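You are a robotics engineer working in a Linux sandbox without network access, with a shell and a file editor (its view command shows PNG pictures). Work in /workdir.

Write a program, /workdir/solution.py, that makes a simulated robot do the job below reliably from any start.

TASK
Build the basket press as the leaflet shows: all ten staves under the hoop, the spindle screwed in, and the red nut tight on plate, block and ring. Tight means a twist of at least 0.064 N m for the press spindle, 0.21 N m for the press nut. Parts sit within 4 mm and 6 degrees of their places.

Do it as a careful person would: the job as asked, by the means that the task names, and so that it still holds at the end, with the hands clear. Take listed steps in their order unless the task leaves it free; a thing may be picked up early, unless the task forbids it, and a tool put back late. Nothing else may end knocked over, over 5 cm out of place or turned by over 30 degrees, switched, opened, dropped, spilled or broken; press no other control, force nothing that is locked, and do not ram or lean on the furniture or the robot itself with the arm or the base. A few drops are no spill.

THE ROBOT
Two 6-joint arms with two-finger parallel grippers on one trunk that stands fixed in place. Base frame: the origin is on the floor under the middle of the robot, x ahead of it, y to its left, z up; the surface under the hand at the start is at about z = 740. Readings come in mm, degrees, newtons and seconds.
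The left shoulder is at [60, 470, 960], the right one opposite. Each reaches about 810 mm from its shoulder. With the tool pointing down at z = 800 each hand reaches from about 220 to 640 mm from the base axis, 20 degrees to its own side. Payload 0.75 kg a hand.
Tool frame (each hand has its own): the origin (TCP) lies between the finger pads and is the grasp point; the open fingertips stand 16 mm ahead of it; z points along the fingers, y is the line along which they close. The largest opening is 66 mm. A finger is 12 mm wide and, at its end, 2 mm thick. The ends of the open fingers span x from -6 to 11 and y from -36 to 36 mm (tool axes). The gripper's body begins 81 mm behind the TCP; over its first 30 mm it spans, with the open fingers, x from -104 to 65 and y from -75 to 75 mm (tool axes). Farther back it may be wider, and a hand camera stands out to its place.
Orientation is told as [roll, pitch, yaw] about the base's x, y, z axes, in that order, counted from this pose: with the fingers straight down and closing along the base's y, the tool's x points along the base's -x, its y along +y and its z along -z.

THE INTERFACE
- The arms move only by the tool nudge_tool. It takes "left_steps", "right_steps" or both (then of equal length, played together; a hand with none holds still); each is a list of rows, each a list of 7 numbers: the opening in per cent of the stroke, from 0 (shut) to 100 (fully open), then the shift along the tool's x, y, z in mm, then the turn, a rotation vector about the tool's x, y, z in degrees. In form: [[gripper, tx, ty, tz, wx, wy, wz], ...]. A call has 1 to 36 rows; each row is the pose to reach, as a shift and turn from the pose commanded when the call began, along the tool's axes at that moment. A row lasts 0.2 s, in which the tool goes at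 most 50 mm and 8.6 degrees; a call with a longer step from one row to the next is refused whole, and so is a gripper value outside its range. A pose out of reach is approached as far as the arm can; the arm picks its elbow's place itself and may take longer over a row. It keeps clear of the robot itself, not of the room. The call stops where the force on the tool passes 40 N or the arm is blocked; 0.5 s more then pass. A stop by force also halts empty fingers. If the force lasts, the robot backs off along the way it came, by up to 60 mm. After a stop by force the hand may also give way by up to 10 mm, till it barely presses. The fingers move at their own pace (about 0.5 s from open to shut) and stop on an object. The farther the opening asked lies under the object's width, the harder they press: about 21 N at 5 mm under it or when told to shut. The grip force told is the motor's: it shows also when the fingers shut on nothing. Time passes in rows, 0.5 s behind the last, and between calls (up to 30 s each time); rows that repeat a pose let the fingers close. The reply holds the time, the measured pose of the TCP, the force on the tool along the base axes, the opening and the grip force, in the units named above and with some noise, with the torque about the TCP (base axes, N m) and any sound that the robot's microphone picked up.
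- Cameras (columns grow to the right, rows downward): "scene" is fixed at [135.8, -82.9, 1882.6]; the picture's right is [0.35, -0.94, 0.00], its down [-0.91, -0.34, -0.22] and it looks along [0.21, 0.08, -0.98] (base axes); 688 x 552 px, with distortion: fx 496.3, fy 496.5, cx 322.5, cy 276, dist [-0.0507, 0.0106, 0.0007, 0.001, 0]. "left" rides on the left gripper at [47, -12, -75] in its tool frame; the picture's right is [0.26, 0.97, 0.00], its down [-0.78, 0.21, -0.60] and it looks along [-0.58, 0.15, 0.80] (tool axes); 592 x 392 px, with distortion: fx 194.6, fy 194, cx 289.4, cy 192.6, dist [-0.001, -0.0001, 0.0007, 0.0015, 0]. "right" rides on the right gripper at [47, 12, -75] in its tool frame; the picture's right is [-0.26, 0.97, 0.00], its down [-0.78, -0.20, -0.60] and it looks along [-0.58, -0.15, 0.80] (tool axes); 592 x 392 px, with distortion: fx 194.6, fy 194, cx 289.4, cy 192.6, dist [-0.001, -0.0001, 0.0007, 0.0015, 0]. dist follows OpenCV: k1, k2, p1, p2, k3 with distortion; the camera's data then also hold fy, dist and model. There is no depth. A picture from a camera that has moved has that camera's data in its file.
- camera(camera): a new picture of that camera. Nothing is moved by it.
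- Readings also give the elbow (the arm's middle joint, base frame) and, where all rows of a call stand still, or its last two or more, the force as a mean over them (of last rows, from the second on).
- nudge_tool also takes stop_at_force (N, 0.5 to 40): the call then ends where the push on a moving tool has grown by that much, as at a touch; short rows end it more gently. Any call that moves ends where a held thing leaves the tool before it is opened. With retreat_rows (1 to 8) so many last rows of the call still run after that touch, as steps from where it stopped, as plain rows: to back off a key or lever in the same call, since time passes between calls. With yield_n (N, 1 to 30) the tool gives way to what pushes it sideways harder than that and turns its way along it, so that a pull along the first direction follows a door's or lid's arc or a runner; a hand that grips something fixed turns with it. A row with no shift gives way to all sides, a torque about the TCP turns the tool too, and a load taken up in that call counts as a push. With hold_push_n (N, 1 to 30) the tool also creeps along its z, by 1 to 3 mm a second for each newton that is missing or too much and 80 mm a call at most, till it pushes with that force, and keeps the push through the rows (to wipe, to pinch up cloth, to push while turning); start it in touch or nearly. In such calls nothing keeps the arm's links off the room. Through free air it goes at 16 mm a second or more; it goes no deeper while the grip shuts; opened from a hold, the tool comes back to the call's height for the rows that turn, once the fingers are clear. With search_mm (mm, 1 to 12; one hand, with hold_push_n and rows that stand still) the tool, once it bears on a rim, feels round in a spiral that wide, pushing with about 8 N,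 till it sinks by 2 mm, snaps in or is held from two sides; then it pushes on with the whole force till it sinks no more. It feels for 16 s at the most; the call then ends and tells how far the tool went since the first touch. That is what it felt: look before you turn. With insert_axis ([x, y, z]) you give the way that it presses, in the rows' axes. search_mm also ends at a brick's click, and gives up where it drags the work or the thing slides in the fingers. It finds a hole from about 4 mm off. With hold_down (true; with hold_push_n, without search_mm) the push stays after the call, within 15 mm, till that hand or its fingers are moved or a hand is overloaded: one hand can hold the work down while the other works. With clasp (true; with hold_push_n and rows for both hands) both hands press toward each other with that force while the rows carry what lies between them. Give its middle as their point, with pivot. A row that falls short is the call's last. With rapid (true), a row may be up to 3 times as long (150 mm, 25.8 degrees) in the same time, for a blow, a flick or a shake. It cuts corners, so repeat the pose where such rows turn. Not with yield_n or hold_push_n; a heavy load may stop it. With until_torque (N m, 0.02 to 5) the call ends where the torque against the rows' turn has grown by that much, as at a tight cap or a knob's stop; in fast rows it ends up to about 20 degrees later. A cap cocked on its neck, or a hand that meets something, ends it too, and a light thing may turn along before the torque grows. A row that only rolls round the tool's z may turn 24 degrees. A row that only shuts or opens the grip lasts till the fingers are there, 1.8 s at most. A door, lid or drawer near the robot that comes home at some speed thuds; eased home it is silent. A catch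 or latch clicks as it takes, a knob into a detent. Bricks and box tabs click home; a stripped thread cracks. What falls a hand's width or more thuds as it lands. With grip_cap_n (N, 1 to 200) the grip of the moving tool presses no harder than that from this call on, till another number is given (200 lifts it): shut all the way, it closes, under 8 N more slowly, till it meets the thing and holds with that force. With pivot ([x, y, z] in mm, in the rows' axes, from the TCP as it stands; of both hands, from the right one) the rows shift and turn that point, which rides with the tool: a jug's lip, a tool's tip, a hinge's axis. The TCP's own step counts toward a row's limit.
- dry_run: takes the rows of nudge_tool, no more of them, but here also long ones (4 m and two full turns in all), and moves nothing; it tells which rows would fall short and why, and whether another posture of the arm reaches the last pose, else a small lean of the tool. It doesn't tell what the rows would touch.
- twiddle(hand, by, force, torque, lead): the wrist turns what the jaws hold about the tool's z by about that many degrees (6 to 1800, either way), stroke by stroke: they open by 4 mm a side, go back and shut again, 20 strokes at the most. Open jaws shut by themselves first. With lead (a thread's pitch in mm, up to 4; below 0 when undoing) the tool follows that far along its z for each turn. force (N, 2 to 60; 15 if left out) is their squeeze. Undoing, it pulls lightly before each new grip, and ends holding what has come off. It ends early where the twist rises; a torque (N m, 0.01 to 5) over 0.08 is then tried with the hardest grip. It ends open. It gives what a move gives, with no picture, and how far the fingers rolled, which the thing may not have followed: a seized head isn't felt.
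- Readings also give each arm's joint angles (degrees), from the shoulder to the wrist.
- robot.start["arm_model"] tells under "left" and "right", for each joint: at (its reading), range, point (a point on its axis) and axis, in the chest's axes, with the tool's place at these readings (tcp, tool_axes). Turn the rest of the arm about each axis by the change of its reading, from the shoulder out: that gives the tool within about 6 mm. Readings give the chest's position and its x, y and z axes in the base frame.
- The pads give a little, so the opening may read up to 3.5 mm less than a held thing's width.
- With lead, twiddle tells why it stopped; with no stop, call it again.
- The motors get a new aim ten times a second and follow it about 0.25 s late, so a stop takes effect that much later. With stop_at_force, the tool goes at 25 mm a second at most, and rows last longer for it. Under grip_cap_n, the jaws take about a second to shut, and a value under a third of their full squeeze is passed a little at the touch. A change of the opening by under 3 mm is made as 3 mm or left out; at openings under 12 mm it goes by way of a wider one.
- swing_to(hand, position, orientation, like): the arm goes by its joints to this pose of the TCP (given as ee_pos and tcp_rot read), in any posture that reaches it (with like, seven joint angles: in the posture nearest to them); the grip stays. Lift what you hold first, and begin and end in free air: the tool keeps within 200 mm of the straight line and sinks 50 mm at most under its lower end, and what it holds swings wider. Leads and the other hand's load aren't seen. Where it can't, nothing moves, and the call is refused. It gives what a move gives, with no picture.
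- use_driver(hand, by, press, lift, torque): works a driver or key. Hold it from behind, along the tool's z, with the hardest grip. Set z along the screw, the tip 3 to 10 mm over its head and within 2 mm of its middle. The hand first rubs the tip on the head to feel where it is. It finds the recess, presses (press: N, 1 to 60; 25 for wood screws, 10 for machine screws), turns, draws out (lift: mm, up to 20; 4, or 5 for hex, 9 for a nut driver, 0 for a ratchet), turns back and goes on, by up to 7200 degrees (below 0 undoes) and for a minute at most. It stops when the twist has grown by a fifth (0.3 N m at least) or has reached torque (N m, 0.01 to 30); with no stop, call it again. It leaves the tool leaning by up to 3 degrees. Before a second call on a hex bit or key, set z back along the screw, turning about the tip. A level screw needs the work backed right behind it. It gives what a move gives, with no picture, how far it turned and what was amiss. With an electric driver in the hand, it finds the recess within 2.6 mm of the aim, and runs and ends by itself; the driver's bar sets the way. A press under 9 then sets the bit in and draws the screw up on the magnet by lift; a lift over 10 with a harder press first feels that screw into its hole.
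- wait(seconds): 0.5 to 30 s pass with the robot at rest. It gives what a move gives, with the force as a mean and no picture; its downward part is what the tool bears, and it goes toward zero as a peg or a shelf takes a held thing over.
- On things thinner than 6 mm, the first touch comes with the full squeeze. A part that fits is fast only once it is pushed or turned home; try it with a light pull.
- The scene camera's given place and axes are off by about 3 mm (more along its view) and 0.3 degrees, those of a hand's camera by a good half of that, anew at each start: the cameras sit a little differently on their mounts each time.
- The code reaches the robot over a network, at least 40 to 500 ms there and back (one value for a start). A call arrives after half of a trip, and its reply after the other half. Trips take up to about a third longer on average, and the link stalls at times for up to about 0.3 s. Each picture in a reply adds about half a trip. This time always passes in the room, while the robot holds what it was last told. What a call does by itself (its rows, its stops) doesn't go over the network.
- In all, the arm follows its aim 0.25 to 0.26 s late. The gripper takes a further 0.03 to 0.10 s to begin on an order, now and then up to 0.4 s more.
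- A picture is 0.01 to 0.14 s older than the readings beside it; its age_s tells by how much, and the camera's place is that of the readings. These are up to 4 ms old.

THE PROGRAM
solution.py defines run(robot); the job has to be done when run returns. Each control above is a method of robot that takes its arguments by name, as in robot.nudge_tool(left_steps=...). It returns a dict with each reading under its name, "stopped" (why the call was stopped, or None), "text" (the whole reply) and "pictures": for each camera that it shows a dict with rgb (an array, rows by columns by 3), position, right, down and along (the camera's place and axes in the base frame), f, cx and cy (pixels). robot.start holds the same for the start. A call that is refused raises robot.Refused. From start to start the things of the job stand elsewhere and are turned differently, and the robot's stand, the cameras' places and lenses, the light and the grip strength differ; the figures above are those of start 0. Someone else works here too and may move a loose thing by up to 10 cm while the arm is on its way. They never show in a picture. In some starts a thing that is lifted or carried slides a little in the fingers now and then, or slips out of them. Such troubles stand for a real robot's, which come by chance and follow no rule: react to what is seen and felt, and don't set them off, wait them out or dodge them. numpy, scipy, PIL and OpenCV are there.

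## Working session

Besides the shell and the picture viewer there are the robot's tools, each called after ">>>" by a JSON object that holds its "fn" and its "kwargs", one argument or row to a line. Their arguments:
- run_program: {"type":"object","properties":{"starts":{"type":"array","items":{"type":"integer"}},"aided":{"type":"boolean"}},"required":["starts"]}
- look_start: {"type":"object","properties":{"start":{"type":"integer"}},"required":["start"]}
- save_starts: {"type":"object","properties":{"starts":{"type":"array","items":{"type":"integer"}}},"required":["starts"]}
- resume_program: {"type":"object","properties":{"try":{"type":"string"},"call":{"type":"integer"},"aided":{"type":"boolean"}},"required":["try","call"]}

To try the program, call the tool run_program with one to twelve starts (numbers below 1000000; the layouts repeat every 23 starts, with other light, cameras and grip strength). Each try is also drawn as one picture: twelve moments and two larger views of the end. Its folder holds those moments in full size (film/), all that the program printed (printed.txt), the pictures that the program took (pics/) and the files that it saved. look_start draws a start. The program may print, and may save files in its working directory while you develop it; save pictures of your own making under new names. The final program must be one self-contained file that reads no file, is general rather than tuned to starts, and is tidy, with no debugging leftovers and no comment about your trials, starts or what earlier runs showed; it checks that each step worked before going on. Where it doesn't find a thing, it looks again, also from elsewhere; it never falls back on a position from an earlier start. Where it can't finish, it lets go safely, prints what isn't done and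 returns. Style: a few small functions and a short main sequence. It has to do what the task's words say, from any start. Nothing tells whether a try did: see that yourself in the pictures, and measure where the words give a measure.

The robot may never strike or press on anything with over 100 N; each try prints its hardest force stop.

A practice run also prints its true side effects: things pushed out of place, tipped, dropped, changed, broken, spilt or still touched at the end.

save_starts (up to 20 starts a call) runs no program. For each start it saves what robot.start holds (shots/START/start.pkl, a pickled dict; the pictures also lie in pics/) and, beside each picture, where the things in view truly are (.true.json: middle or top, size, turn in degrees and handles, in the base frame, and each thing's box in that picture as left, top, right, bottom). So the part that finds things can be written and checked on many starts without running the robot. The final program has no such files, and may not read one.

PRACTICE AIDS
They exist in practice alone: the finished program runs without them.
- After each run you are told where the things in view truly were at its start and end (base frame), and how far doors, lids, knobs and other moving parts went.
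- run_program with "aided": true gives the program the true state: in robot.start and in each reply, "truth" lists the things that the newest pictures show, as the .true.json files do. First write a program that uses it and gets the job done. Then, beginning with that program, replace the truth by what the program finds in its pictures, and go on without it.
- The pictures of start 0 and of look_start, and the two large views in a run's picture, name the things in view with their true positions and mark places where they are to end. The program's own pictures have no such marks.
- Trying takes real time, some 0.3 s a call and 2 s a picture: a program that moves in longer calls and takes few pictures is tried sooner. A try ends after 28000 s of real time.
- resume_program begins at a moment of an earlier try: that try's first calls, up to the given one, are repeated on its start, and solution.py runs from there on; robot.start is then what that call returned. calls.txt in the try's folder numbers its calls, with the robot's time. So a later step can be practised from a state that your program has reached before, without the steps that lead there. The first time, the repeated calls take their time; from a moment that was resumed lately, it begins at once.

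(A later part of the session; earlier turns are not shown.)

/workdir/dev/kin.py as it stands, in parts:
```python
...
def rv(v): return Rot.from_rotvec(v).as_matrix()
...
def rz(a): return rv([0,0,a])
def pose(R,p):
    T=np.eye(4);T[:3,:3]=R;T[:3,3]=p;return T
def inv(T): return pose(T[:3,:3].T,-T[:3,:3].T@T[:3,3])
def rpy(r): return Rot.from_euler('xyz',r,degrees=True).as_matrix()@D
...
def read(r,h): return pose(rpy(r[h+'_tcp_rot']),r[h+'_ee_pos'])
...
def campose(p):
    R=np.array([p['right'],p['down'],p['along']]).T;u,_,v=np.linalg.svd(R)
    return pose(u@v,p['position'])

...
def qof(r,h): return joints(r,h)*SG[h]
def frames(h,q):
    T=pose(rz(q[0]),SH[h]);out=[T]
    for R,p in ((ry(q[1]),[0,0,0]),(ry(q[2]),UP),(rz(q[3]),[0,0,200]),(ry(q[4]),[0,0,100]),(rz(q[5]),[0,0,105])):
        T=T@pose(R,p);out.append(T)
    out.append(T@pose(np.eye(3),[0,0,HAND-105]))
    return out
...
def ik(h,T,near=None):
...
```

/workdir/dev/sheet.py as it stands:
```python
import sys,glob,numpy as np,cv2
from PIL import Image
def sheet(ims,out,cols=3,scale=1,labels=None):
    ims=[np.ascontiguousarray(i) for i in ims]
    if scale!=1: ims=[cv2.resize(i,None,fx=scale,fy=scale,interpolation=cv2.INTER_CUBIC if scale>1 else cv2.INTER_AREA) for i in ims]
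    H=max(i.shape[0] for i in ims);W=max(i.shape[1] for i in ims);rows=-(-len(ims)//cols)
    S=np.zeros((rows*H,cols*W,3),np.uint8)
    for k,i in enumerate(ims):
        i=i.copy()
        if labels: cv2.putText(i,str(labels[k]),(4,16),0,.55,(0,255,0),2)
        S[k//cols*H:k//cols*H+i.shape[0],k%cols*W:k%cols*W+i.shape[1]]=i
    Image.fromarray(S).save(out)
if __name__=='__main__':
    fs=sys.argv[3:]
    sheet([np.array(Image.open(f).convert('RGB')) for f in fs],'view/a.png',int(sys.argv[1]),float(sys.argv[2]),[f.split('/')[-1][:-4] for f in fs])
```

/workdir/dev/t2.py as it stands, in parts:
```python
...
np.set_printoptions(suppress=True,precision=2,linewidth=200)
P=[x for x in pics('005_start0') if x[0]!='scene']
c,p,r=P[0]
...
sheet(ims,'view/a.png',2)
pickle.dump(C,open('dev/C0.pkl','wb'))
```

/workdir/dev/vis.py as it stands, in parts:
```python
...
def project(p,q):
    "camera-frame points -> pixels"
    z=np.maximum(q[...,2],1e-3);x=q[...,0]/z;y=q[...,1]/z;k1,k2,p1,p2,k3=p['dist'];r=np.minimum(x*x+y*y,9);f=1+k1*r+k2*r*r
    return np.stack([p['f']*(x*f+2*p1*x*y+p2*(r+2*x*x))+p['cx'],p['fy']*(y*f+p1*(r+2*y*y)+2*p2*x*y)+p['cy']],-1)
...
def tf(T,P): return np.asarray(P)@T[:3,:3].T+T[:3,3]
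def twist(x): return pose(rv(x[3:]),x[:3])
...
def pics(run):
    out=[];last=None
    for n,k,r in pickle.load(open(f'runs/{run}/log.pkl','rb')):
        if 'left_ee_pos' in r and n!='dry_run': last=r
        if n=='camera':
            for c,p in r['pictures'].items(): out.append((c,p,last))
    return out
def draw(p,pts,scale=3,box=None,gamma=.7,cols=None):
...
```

View /workdir/view/a.png

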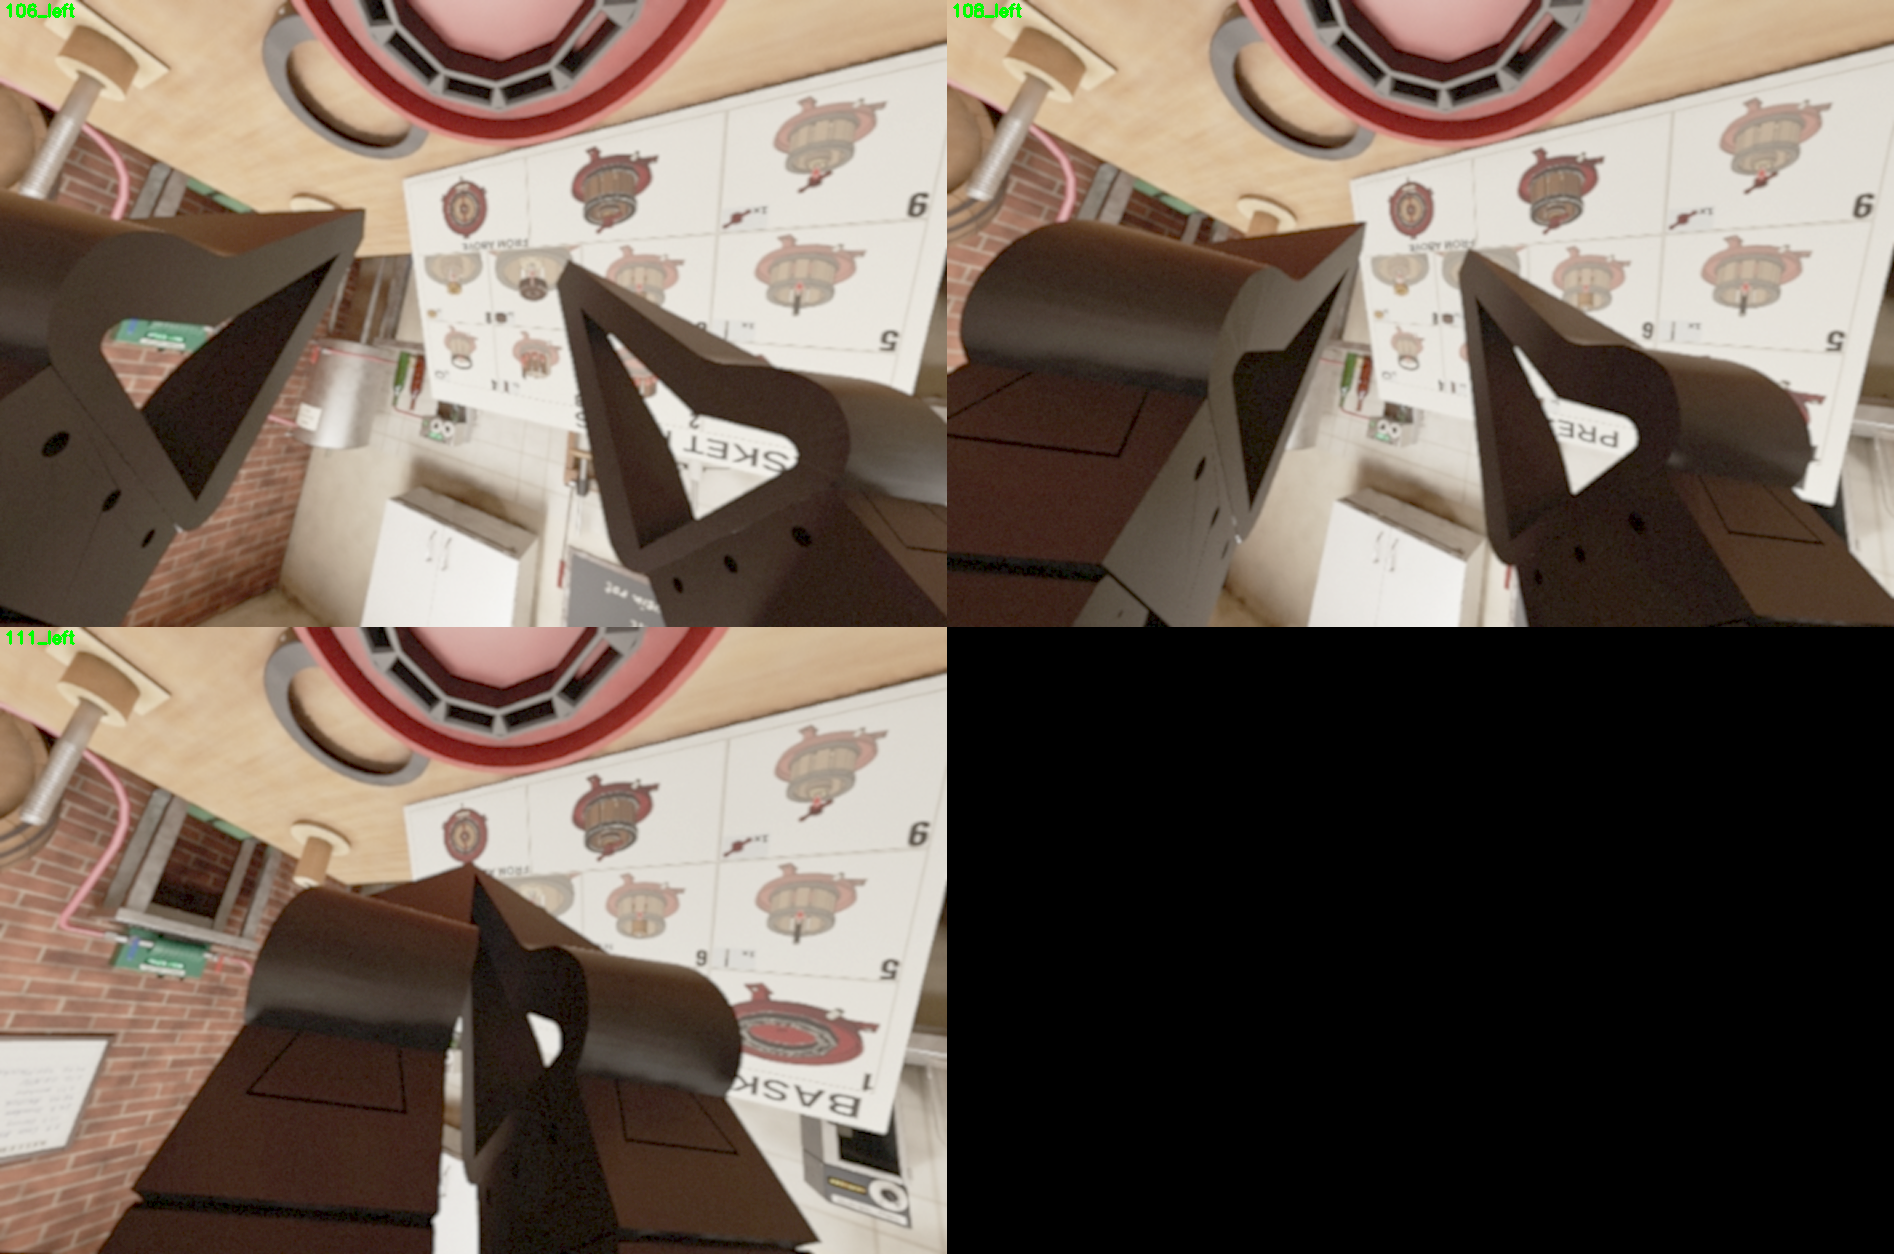

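```bash
cd /workdir; cat > dev/t3.py <<'E'
import sys;sys.path.insert(0,'dev')
from vis import *
from scipy.optimize import least_squares
np.set_printoptions(suppress=True,precision=2,linewidth=200)
P=pics('006_start0')
print([r['left_gripper_width'] for c,p,r in P])
c,p,r=P[0];M=inv(read(r,'left'))@campose(p)
W=[r['left_gripper_width'] for c,p,r in P]
F={'tipA+':(1,[(568,260),(522,250),(473,236)]),'tipB+':(1,[(558,283),(513,272),None]),'base+':(1,[(630,572),(553,560),None]),'notch+':(1,[(705,362),(623,345),(527,323)]),
'holeapex+':(1,[(582,308),(528,297),None]),'bulge+':(1,[(850,440),(733,415),(588,383)]),'bulgeout+':(1,[None,(863,455),(742,423)]),'junction+':(1,[(845,490),(722,470),(585,452)]),
'tipA-':(-1,[(362,210),(418,223),(473,235)]),'tipB-':(-1,[(362,240),(415,252),None]),'base-':(-1,[(190,528),(290,542),None]),'notch-':(-1,[(225,258),(335,280),None]),
'bulgeout-':(-1,[None,(15,330),(245,375)]),'junction-':(-1,[(52,365),(260,395),(455,420)]),'plate-':(-1,[None,(155,570),(435,590)]),'rect-':(-1,[None,(172,455),(405,485)]),'rect+':(1,[None,(877,545),(738,527)]),'corner+':(1,[None,None,(818,613)])}
for k,(s,uv) in F.items():
    o=[(w,(np.array(u)+.5)/1.6-.5) for w,u in zip(W,uv) if u]
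    if len(o)<2: continue
    f=lambda x:np.concatenate([project(p,tf(inv(M),x+[0,s*w/2,0]))-u for w,u in o])
    z=least_squares(f,[0.,0,-20]);print(k,z.x,z.fun)
# joint stiffness
from rob import *
L=pickle.load(open('runs/006_start0/log.pkl','rb'))
def jac(h,q):
    fr=frames(h,q);p=fr[-1][:3,3];ax=[2,1,1,2,1,2]
    return np.array([np.r_[np.cross(f[:3,a],p-f[:3,3])/1000,f[:3,a]] for f,a in zip(fr,ax)]).T
X=[];Y=[]
for n,k,r in L:
    if n=='swing_to' and k['hand']=='left': cmd=pose(rpy(k['orientation']),k['position'])
    elif n=='nudge_tool':
        a=k['left_steps'][-1];cmd=cmd@pose(rv(np.radians(a[4:])),a[1:4])
        q=ik('left',read(r,'left'),qof(r,'left'));dq=q-ik('left',cmd,q)
        X.append(np.degrees(dq));Y.append(jac('left',q).T@np.r_[r['left_contact_force'],r['left_wrist_torque']])
X=np.array(X);Y=np.array(Y)
for j in range(6):
    a=np.polyfit(X[:,j],Y[:,j],1);print(j,'k Nm/rad',a[0]*57.3,'zero',-a[1]/a[0],'res',np.std(np.polyval(a,X[:,j])-Y[:,j]),'range',X[:,j].min(),X[:,j].max(),Y[:,j].min(),Y[:,j].max())
print(np.c_[X,Y][:56])
E
python3 dev/t3.py
```

```text
[66.0, 33.0, 0.0]
tipA+ [ 9.14  1.72 17.32] [ 0.1   0.26 -0.14 -0.72  0.04  0.45]
tipB+ [ 0.94  1.51 15.81] [ 0.03 -0.11 -0.03  0.11]
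base+ [-19.17   6.86 -57.24] [ 0.15 -1.67 -0.14  1.6 ]
notch+ [ 20.18   5.97 -37.93] [ 0.71 -0.1  -1.1  -0.68  0.41  0.74]
holeapex+ [ 4.78  1.87 -3.94] [-0.08  0.35  0.08 -0.34]
bulge+ [ 27.4    6.14 -55.98] [ 1.45 -2.44 -1.56 -0.82  0.21  2.85]
bulgeout+ [ 26.85  23.46 -57.17] [ 0.59 -3.34 -0.55  3.1 ]
junction+ [ 21.95   7.44 -59.31] [-0.72 -0.28  1.16  1.04 -0.46 -0.72]
tipA- [10.92  0.87 13.22] [-0.   -0.73  0.4  -0.04 -0.41  0.81]
tipB- [ 0.81  1.39 13.97] [ 0.03 -0.12 -0.03  0.12]
base- [-24.9   -8.34 -55.65] [-0.14  1.56  0.14 -1.64]
notch- [ 16.77  -8.65 -32.46] [ 0.08 -0.37 -0.08  0.39]
bulgeout- [ 23.89 -24.44 -57.85] [-0.36  2.22  0.4  -2.45]
junction- [ 21.63  -6.22 -58.31] [-1.67 -1.89  4.67  0.21 -3.1   2.03]
plate- [ 21.12  -6.72 -70.32] [-0.01  0.14  0.01 -0.16]
rect- [ 21.85  -9.68 -64.35] [-0.07  0.59  0.08 -0.66]
rect+ [ 22.36  20.6  -64.91] [ 0.07 -0.56 -0.06  0.52]
0 k Nm/rad 29.269454839522457 zero -0.01659891999483261 res 0.31342964642933036 range -0.25312005896234985 0.22879568516963564 -0.6811600000000001 0.7461
1 k Nm/rad 26.30688698169994 zero 0.7173998581976998 res 0.49685420801128866 range 0.22980939446500584 2.461778463191119 -1.474566700527997 2.287662797665514
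2 k Nm/rad 100.40343866664632 zero 0.3649497662555234 res 0.4680941217935709 range -0.3940088899624778 1.1124595221226659 -1.68169367970748 1.3832547091635432
3 k Nm/rad 1.8741862462721588 zero 0.09534038254165611 res 0.053233727614344084 range -0.2540982728457445 0.5826668583191653 -0.13438888913682942 0.14518872309564898
4 k Nm/rad -65.92300980824051 zero 0.2953533442107781 res 0.3852886962548294 range -0.15099395391548268 0.8272006351291018 -0.8928365137208524 0.7512002316931503
5 k Nm/rad -3.6287472714038667 zero -0.15809437877792148 res 0.025948700591655913 range -0.5847399527763018 0.25712920344967616 -0.05722825576714675 0.06616938788251278
[[ 0.02  0.45  0.47  0.21  0.78 -0.47 -0.23  0.02  0.87 -0.1   0.6  -0.05]
 [-0.    0.45  0.18  0.18  0.78 -0.31 -0.04  0.11  0.58 -0.01  0.38  0.02]
 [ 0.01  0.41 -0.05  0.18  0.74 -0.31  0.05 -1.24 -0.84 -0.01 -0.22 -0.02]
 [-0.01  0.4   0.02  0.5   0.6  -0.53  0.07 -0.98 -0.75 -0.02 -0.21 -0.03]
 [-0.01  0.47 -0.19  0.35  0.73 -0.32  0.59 -1.47 -0.91  0.09 -0.2  -0.  ]
 [ 0.02  0.48 -0.23  0.31  0.76 -0.27  0.51 -1.22 -0.83  0.07 -0.2  -0.02]
 [ 0.01  0.38 -0.1   0.32  0.83 -0.29  0.34 -0.48 -0.31  0.05 -0.04  0.02]
 [-0.01  0.41 -0.17  0.43  0.78 -0.32 -0.08 -0.11  0.04 -0.02  0.12 -0.01]
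 [-0.01  0.65  0.13  0.46  0.34 -0.36  0.19 -0.33  0.07  0.02  0.04 -0.01]
 [ 0.02  0.85  0.36  0.4   0.3  -0.29  0.11 -0.03  0.26 -0.01  0.13 -0.02]
 [-0.01  1.06  0.59  0.43  0.26 -0.35 -0.17  0.36  0.66 -0.03  0.29 -0.  ]
 [-0.01  1.25  0.48  0.4   0.38 -0.32 -0.07  0.47  0.83  0.02  0.36  0.04]
 [-0.    1.42  0.55  0.39  0.24 -0.31 -0.46  0.92  1.01 -0.07  0.39  0.  ]
 [-0.01  1.6   0.75  0.39  0.16 -0.31  0.21  0.93  0.69  0.05  0.19  0.03]
 [-0.    1.74  0.79  0.35  0.28 -0.28  0.28  1.44  1.07  0.08  0.33  0.04]
 [ 0.02  1.92  0.83  0.33  0.16 -0.25 -0.15  1.24  0.82 -0.    0.21  0.01]
 [-0.01  2.06  0.83  0.34  0.22 -0.28 -0.21  0.81  0.52 -0.    0.11  0.04]
 [-0.03  2.17  0.9   0.57  0.14 -0.5  -0.61  0.84  0.37 -0.03 -0.    0.07]
 [-0.04  2.15  1.02  0.58  0.05 -0.51 -0.29  1.71  0.72 -0.    0.04  0.05]
 [-0.04  2.28  0.95  0.58 -0.01 -0.51 -0.44  2.29  1.31 -0.09  0.28 -0.  ]
 [-0.06  2.32  0.75  0.57  0.25 -0.51  0.1   1.56  0.73  0.04  0.09  0.01]
 [-0.03  2.28  0.92  0.54  0.12 -0.47  0.2   0.9   0.24  0.05 -0.09  0.02]
 [-0.01  2.12  0.5   0.49  0.6  -0.4  -0.15  0.97  0.1  -0.03 -0.08 -0.  ]
 [ 0.    1.89  0.28  0.3   0.64 -0.22 -0.32  0.3  -0.62 -0.03 -0.42  0.01]
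 [-0.    1.69  0.22  0.33  0.5  -0.25 -0.3   0.22 -0.9  -0.05 -0.58 -0.  ]
 [-0.02  1.57 -0.03  0.35  0.67 -0.27  0.75  0.4  -0.5   0.15 -0.33  0.02]
 [-0.02  1.38 -0.13  0.37  0.66 -0.29 -0.21 -0.14 -0.83 -0.01 -0.45  0.02]
 [-0.03  1.24 -0.26  0.38  0.82 -0.3  -0.    0.06 -0.64 -0.02 -0.36 -0.01]
 [ 0.17  1.68 -0.05  0.23  0.58 -0.11  0.23  0.26 -0.84  0.03 -0.52 -0.02]
 [ 0.14  2.13 -0.21  0.09  0.69  0.05  0.28  0.2  -1.02  0.02 -0.6  -0.04]
 [ 0.08  2.39 -0.36  0.12  0.78 -0.02 -0.09  0.63 -0.91 -0.02 -0.65 -0.02]
 [ 0.07  2.41 -0.33  0.12  0.73 -0.04  0.33  0.67 -0.95  0.05 -0.63 -0.02]
 [ 0.11  2.46 -0.39  0.03  0.73  0.06  0.1   0.74 -0.93 -0.02 -0.66 -0.03]
 [ 0.08  2.31 -0.17  0.27  0.68 -0.18 -0.3   0.56 -0.75 -0.04 -0.5   0.01]
 [ 0.12  2.27 -0.23  0.05  0.67  0.12 -0.68 -0.02 -1.35 -0.11 -0.76 -0.04]
 [ 0.18  2.34 -0.39  0.06  0.77  0.07  0.06  0.29 -1.12 -0.02 -0.67 -0.03]
 [-0.05  1.86  0.41  0.34  0.46 -0.28 -0.39  0.86  0.54 -0.06  0.11 -0.  ]
 [-0.08  1.39  0.85  0.19  0.17 -0.24 -0.12  1.12  1.3  -0.01  0.58  0.02]
 [-0.09  0.9   0.79  0.01  0.01 -0.14 -0.1   0.39  1.11 -0.03  0.53 -0.01]
 [-0.11  0.52  0.75  0.09 -0.07 -0.2  -0.13  0.01  0.96 -0.01  0.53  0.01]
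 [-0.17  0.33  0.95  0.19 -0.07 -0.33 -0.24  0.02  0.86 -0.03  0.43  0.02]
 [-0.06  0.23  1.11  0.02 -0.04 -0.09  0.01 -0.5   0.56  0.04  0.39  0.03]
 [-0.06  0.33  0.93  0.03  0.04 -0.09 -0.56  0.49  1.38 -0.04  0.72  0.05]
 [-0.11  0.36  1.    0.11 -0.06 -0.2   0.57  0.32  1.21  0.1   0.64  0.02]
 [-0.06  0.36  0.97  0.19 -0.12 -0.3   0.31 -0.11  0.97  0.09  0.58  0.03]
 [-0.17  0.45  0.83  0.34  0.03 -0.51  0.08  0.08  1.31  0.04  0.75  0.02]
 [-0.07  0.49  0.74  0.07  0.07 -0.13 -0.37 -0.16  0.76 -0.03  0.44  0.03]
 [-0.19  0.46  0.65  0.23  0.19 -0.34 -0.21  0.5   1.27 -0.01  0.68  0.04]
 [-0.13  0.35  0.99  0.16 -0.13 -0.24 -0.12  0.07  1.1   0.02  0.64  0.02]
 [-0.25  0.42  0.92  0.33 -0.04 -0.47  0.22 -0.05  0.84  0.05  0.51  0.01]
 [ 0.01  0.98  0.1   0.1   0.42 -0.16 -0.02 -0.53 -0.7  -0.03 -0.3  -0.03]
 [ 0.15  1.49 -0.04 -0.11  0.34  0.12  0.36 -0.45 -0.95  0.02 -0.45 -0.02]
 [ 0.07  1.89  0.14 -0.02  0.37 -0.02  0.12 -0.06 -1.25 -0.05 -0.72 -0.05]
 [ 0.17  2.21  0.16 -0.05  0.33 -0.01 -0.38  0.12 -1.12 -0.11 -0.7  -0.05]
 [ 0.17  2.24  0.11 -0.07  0.36  0.    0.69  0.88 -0.69  0.06 -0.57 -0.04]
 [ 0.15  2.19  0.14 -0.19  0.27  0.16 -0.16  0.6  -1.15 -0.04 -0.8  -0.02]]
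```

```bash
cd /workdir; cat >> dev/vis.py <<'E'

FINGER=np.array([(0,0,17),(11,0,17),(0,3,17),(11,3,17),(22,14,-36),(-25,6,-58),(-25,26,-58),(28,5,-50),(28,25,-50),(24,5,-70),(24,26,-70),(-25,5,-70),(-25,26,-70)],float)
def finger_mask(p,M,width):
    m=np.zeros(p['rgb'].shape[:2],np.uint8)
    for s in (1,-1):
        V=(FINGER+[0,width/2,0])*[1,s,1]
        for part in (V[:7],V[5:]):
            uv=project(p,tf(inv(M),part));cv2.fillConvexPoly(m,cv2.convexHull(np.clip(uv,-3000,3000).astype(np.int32)),1)
    return cv2.dilate(m,np.ones((9,9),np.uint8))>0
def seg(a,b,n,margin=.12):
    a,b=np.array(a,float),np.array(b,float);s=np.linspace(margin,1-margin,n)[:,None]
    return np.c_[a+s*(b-a),np.tile((b-a)/np.linalg.norm(b-a),(n,1))]
def circ(r,z,n):
    a=np.arange(n)*2*np.pi/n
    return np.c_[r*np.cos(a),r*np.sin(a),0*a+z,-np.sin(a),np.cos(a),0*a]
def turned(E,a): R=rz(a);return np.c_[E[:,:3]@R.T,E[:,3:6]@R.T]
def hits(solid,eye,P,pad=0.):
    T,half,bore=solid;Ti=inv(T);o=tf(Ti,eye);d=tf(Ti,P)-o;d=np.where(np.abs(d)<1e-9,1e-9,d);h=np.array(half,float)+pad
    a=(-h-o)/d;b=(h-o)/d;lo=np.minimum(a,b);hi=np.maximum(a,b)
    if bore is None: return np.maximum(lo.max(1),0)<np.minimum(hi.min(1),1)
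    A=(d[:,:2]**2).sum(1);B=d[:,:2]@o[:2];disc=B*B-A*(o[:2]@o[:2]-h[0]**2);s=np.sqrt(np.maximum(disc,0))
    t0=np.maximum(np.maximum(lo[:,2],(-B-s)/A),0);t1=np.minimum(np.minimum(hi[:,2],(-B+s)/A),1)
    rad=lambda t:np.linalg.norm(o[:2]+t[:,None]*d[:,:2],axis=1)
    return (disc>0)&(t0<t1)&(np.maximum(rad(t0),rad(t1))>bore-pad)
def prep(p):
    if 'img' not in p: p['img']=cv2.GaussianBlur(p['rgb'].astype(np.float32),(0,0),.6)
    return p['img']
def profiles(p,uv,nrm,reach,step=.5):
    img=prep(p);s=np.arange(-reach-1,reach+1+1e-6,step);tan=nrm[:,::-1]*[1,-1];acc=0
    for k in (-1.2,0,1.2):
        g=(uv[:,None]+s[None,:,None]*nrm[:,None]+k*tan[:,None]).astype(np.float32)
        acc=acc+cv2.remap(img,g[...,0],g[...,1],cv2.INTER_CUBIC,borderMode=cv2.BORDER_REPLICATE)/3
    return s,acc
def normals(p,C,E):
    q=tf(inv(C),E[:,:3]);uv=project(p,q);d=project(p,tf(inv(C),E[:,:3]+.1*E[:,3:6]))-uv
    d/=np.linalg.norm(d,axis=1)[:,None]+1e-12
    return uv,d[:,::-1]*[1,-1],q[:,2]
E
cat > dev/ba.py <<'E'
import sys;sys.path.insert(0,'dev')
from vis import *
from sheet import sheet
from scipy.optimize import least_squares,minimize
np.set_printoptions(suppress=True,precision=2,linewidth=200)
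t18=np.tan(np.radians(18))
names='ao ai a1 a2 w zf rh zr ri ro lx0 lx1 ly'.split()
g0=dict(ao=63,ai=44,a1=47,a2=60,w=14.7,zf=32,rh=5,zr=48,ri=91,ro=96,lx0=-69,lx1=-81,ly=26.5)
def model(g):
    z=50;E=[];tag=[];pol=[]
    def add(e,t,s): E.append(e);tag.extend([t]*len(e));pol.extend([s]*len(e))
    for k in range(10):
        a=k*np.pi/5
        add(turned(seg((g['ao'],-g['ao']*t18,z),(g['ao'],g['ao']*t18,z),6),a),0,0)
        add(turned(seg((g['ai'],-g['ai']*t18,z),(g['ai'],g['ai']*t18,z),5),a),1,0)
        c=[(g['a1'],-g['w'],z),(g['a2'],-g['w'],z),(g['a2'],g['w'],z),(g['a1'],g['w'],z)]
        for i in range(4): add(turned(seg(c[i],c[(i+1)%4],5 if i%2 else 3,.15 if i%2 else .3),a),2+i,1)
    add(circ(g['rh'],g['zf'],16),6,1);add(circ(g['ri'],g['zr'],90),7,0);add(circ(g['ro'],g['zr'],90),8,0)
    c=[(g['lx0'],-g['ly'],g['zf']),(g['lx0'],g['ly'],g['zf']),(g['lx1'],g['ly'],g['zf']),(g['lx1'],-g['ly'],g['zf'])]
    for i in range(4): add(seg(c[i],c[(i+1)%4],3 if i%2 else 10,.2 if i%2 else .08),9,-1)
    return np.vstack(E),np.array(tag),np.array(pol)
def visible(v,g,E,tag):
    p=v['p'];uv,n,z=normals(p,v['C'],E);H,W=p['rgb'].shape[:2]
    ok=(z>10)&(uv[:,0]>4)&(uv[:,0]<W-5)&(uv[:,1]>4)&(uv[:,1]<H-5)
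    ij=np.clip(uv.round().astype(int),0,[W-1,H-1]);ok&=~v['mask'][ij[:,1],ij[:,0]]
    eye=v['C'][:3,3]
    ok&=~hits((pose(np.eye(3),[0,0,(g['zr']+20)/2]),(g['ro'],g['ro'],(g['zr']-20)/2),g['ri']),eye,E[:,:3],-.1)
    low=tag>=6
    ok&=~(low&hits((pose(np.eye(3),[0,0,40]),(66,66,10),g['ai']),eye,E[:,:3],1))
    return ok,uv,n
def grads(p,uv,n,reach):
    s,pr=profiles(p,uv,n,reach);d=(pr[:,2:]-pr[:,:-2]);m=(pr[:,2:]+pr[:,:-2]).mean(2)/2
    return s[1:-1],np.linalg.norm(d,axis=2)/np.sqrt(m+20),d.sum(2)
def measure(v,g,reach):
    E,tag,pol=model(g);ok,uv,n=visible(v,g,E,tag);i=np.flatnonzero(ok)
    s,G,sg=grads(v['p'],uv[i],n[i],reach)
    G2=np.where(pol[i,None]*sg*SIGN<0,0,G)
    pk=(G[:,1:-1]>=G[:,:-2])&(G[:,1:-1]>G[:,2:]);sc=np.where(pk,np.minimum(G2[:,1:-1],3),0)*np.exp(-.5*(s[1:-1]/(reach*.6))**2)
    j=sc.argmax(1)+1;r=np.arange(len(i));a,b,c=G[r,j-1],G[r,j],G[r,j+1]
    off=s[j]+.25*(a-c)/np.minimum(a-2*b+c,-1e-6);good=(sc.max(1)>0)&(b>.6)
    return i[good],(uv[i]+off[:,None]*n[i])[good],n[i][good]
SIGN=1
def resid(v,C,E,m): i,u,n=m;return ((project(v['p'],tf(inv(C),E[i,:3]))-u)*n).sum(1)
def coarse(v,g):
    E,tag,pol=model(g);p=v['p'];img=cv2.GaussianBlur(p['rgb'].astype(np.float32),(0,0),1.);gr=np.sqrt(img.mean(2)+10)
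    gx=cv2.Sobel(gr,cv2.CV_32F,1,0)/8;gy=cv2.Sobel(gr,cv2.CV_32F,0,1)/8
    rng=np.random.default_rng(0);C0=v['C'];best=[]
    ok,uv,n=visible(v,g,E,tag);Es=E[ok][::2];po=pol[ok][::2];n=n[ok][::2]
    def score(x):
        u=project(p,tf(inv(C0@twist(x)),Es[:,:3])).astype(np.float32)[None]
        d=cv2.remap(gx,u[...,0],u[...,1],1)[0]*n[:,0]+cv2.remap(gy,u[...,0],u[...,1],1)[0]*n[:,1]
        return np.where(po!=0,np.clip(d*po*SIGN,-.5,.5),np.minimum(np.abs(d),.5)).mean()
    sig=np.array([6,6,6,.025,.025,.025]);X=rng.normal(size=(3000,6))*sig
    for it in range(8):
        S=np.array([score(x) for x in X]);top=X[np.argsort(-S)[:20]]
        X=np.vstack([top,np.repeat(top,25,0)+rng.normal(size=(500,6))*sig*.35*.7**it])
    v['C']=C0@twist(top[0]);return S.max()
if __name__=='__main__':
    V=[]
    for c,p,r in pics('005_start0'):
        if c=='scene': continue
        M=inv(read(r,c))@campose(p)
        V.append(dict(c=c,p=p,r=r,mask=finger_mask(p,M,66),K=campose(p)))
    B=V[0]['K']@inv(pickle.load(open('dev/C0.pkl','rb')))
    g=dict(g0)
    V[0]['C']=inv(B)@V[0]['K'];E,tag,pol=model(g);ok,uv,n=visible(V[0],g,E,tag);s,G,sg=grads(V[0]['p'],uv[ok],n[ok],1)
    print('sign',(sg[:,3]*pol[ok]).mean())
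    V=[v for k,v in enumerate(V) if k not in (4,20)]
    for v in V:
        if v['c']=='right': B=pose(np.eye(3),[550,45,740-12])
        v['C']=inv(B)@v['K'];s=coarse(v,g)
        for reach in (4,3,2,2):
            m=measure(v,g,reach);z=least_squares(lambda x:resid(v,v['C']@twist(x),E,m),np.zeros(6),loss='cauchy',f_scale=.7);v['C']=v['C']@twist(z.x)
        print(v['c'],round(s,2),len(m[0]),np.median(np.abs(z.fun)))
    pickle.dump(V,open('dev/V.pkl','wb'))
    ims=[]
    for v in V:
        ok,uv,n=visible(v,g,E,tag);ims.append(draw(v['p'],[uv[ok]],1.4,(120,0,460,210)))
    sheet(ims,'view/a.png',4)
E
python3 dev/ba.py
```

```text
sign -28.775352546146937
left 0.24 236 0.7191949340305388
left 0.3 246 0.6477231325619452
left 0.25 243 0.6770464662421616
left 0.26 254 0.6400790411373392
left 0.25 232 0.6606227760794848
left 0.25 204 0.6811044630889118
left 0.27 263 0.6412077745604643
left 0.3 345 0.8716023758879465
left 0.31 298 0.8574388731138292
left 0.24 228 0.7396003652681993
left 0.23 168 0.7337996244891061
right 0.25 254 0.7861636007049815
right 0.26 254 0.7083625156246808
right 0.26 292 0.8540648126401547
right 0.27 288 0.7575776710153206
right 0.33 264 0.8130054390243385
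right 0.26 246 0.7757396224703896
right 0.28 276 0.6764947909459349
```

View /workdir/view/a.png

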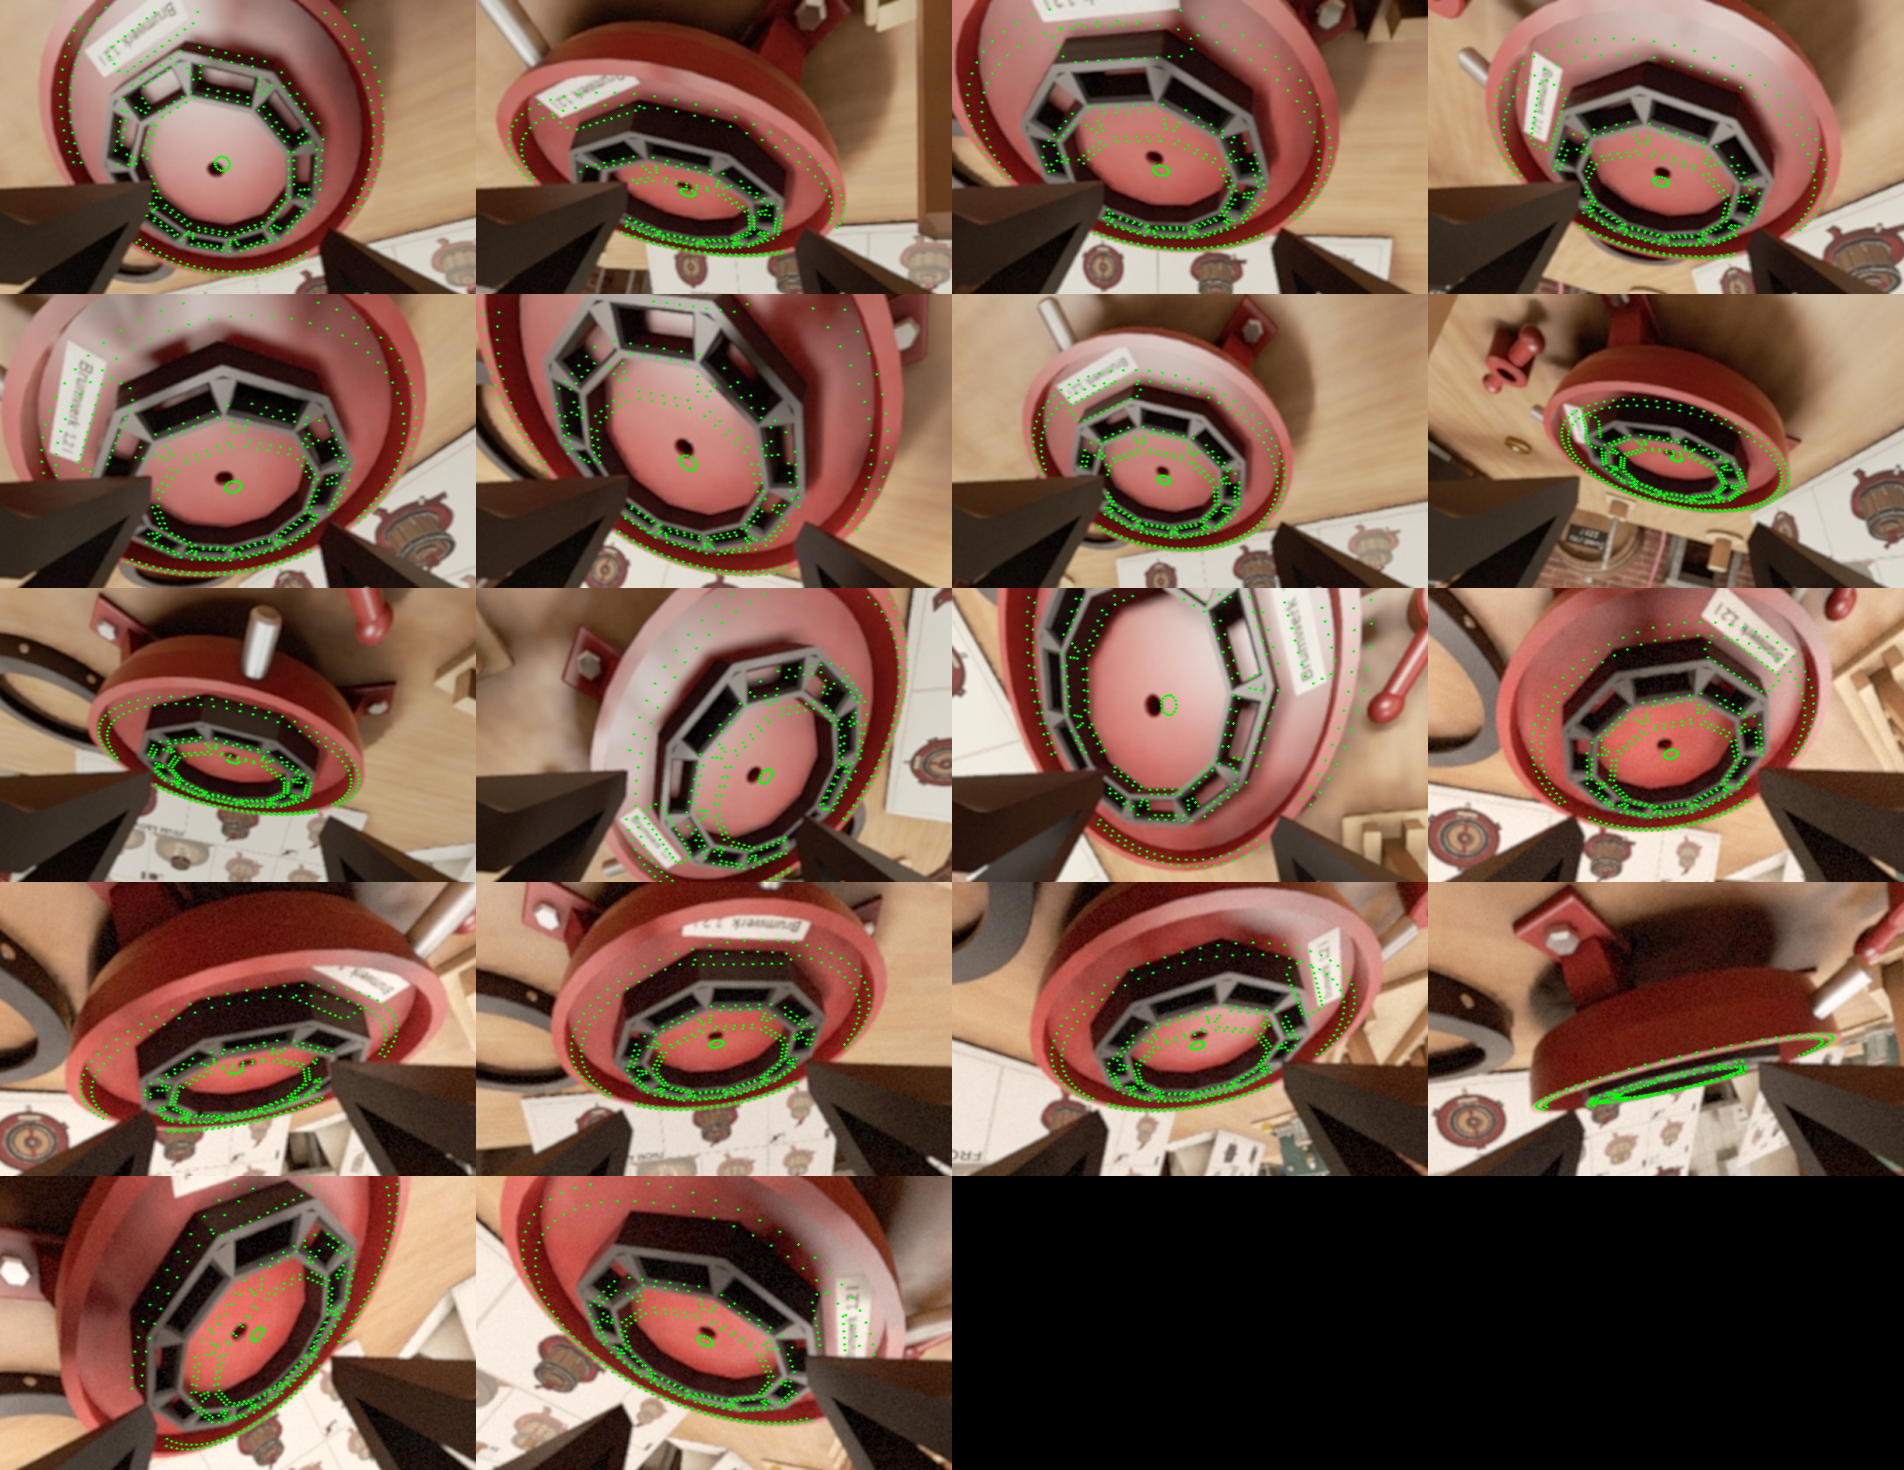

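```bash
cd /workdir; python3 - <<'E'
s=open('dev/ba.py').read()
s=s.replace("SIGN=1","SIGN=-1").replace("B=V[0]['K']@inv(pickle.load(open('dev/C0.pkl','rb')))","B=pose(np.eye(3),[545,42,750]);X0=inv(inv(B)@V[0]['K'])@pickle.load(open('dev/C0.pkl','rb'))")
s=s.replace("        if v['c']=='right': B=pose(np.eye(3),[550,45,740-12])\n","")
s=s.replace("v['C']=inv(B)@v['K'];s=coarse","v['C']=inv(B)@v['K']@(X0 if v['c']=='left' else twist([0,0,0,.04,0,0]));s=coarse")
s=s.replace("print(v['c'],round(s,2),len(m[0]),np.median(np.abs(z.fun)))","X=inv(v['K'])@B@v['C'];print(v['c'],round(s,2),len(m[0]),np.median(np.abs(z.fun)).round(2),X[:3,3],Rot.from_matrix(X[:3,:3]).as_rotvec(degrees=True))")
open('dev/ba.py','w').write(s)
E
python3 dev/ba.py
```

```text
sign -1.207647836644475
left 0.41 357 0.52 [7.   1.34 8.03] [2.67 0.26 0.39]
left 0.38 365 0.66 [ 7.87 -1.51  7.14] [1.68 0.05 0.37]
left 0.42 343 0.65 [ 9.2   2.78 12.31] [1.88 1.13 0.98]
left 0.41 384 0.7 [5.38 0.57 5.37] [ 2.14 -1.63 -0.95]
left 0.43 338 0.62 [ 6.59 -1.23  5.08] [ 2.82 -0.58 -0.31]
left 0.42 311 0.45 [ 6.01  2.17 10.2 ] [1.64 0.95 0.89]
left 0.42 414 0.61 [ 8.3  -1.5   8.92] [ 1.98 -0.11  0.4 ]
left 0.38 442 0.57 [ 2.87 -2.82  5.97] [-0.51 -2.21 -1.13]
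left 0.36 405 0.64 [-1.2  -2.15 15.15] [ 0.66 -1.89 -1.41]
left 0.42 365 0.51 [ 1.99 -8.26  4.32] [ 0.36 -2.02 -1.29]
left 0.36 298 0.55 [-3.01  2.69 13.41] [-0.76  1.85  1.6 ]
right 0.41 401 0.73 [ 2.63  0.18 17.96] [ 0.89  1.   -0.69]
right 0.33 333 0.62 [ 3.05 -2.76 16.13] [-0.17  0.37 -0.93]
right 0.38 416 0.65 [ 3.65 -4.   14.92] [-0.25  0.32 -1.08]
right 0.39 425 0.8 [-1.15 -0.85 20.32] [-1.51  0.43 -1.22]
right 0.28 233 0.79 [3.24 8.36 3.61] [ 1.97  2.29 -4.07]
right 0.39 344 0.53 [ 4.2  -5.62 16.08] [ 0.1   0.52 -0.9 ]
right 0.38 368 0.59 [-0.37 -0.22 19.22] [ 0.5   0.83 -0.5 ]
```

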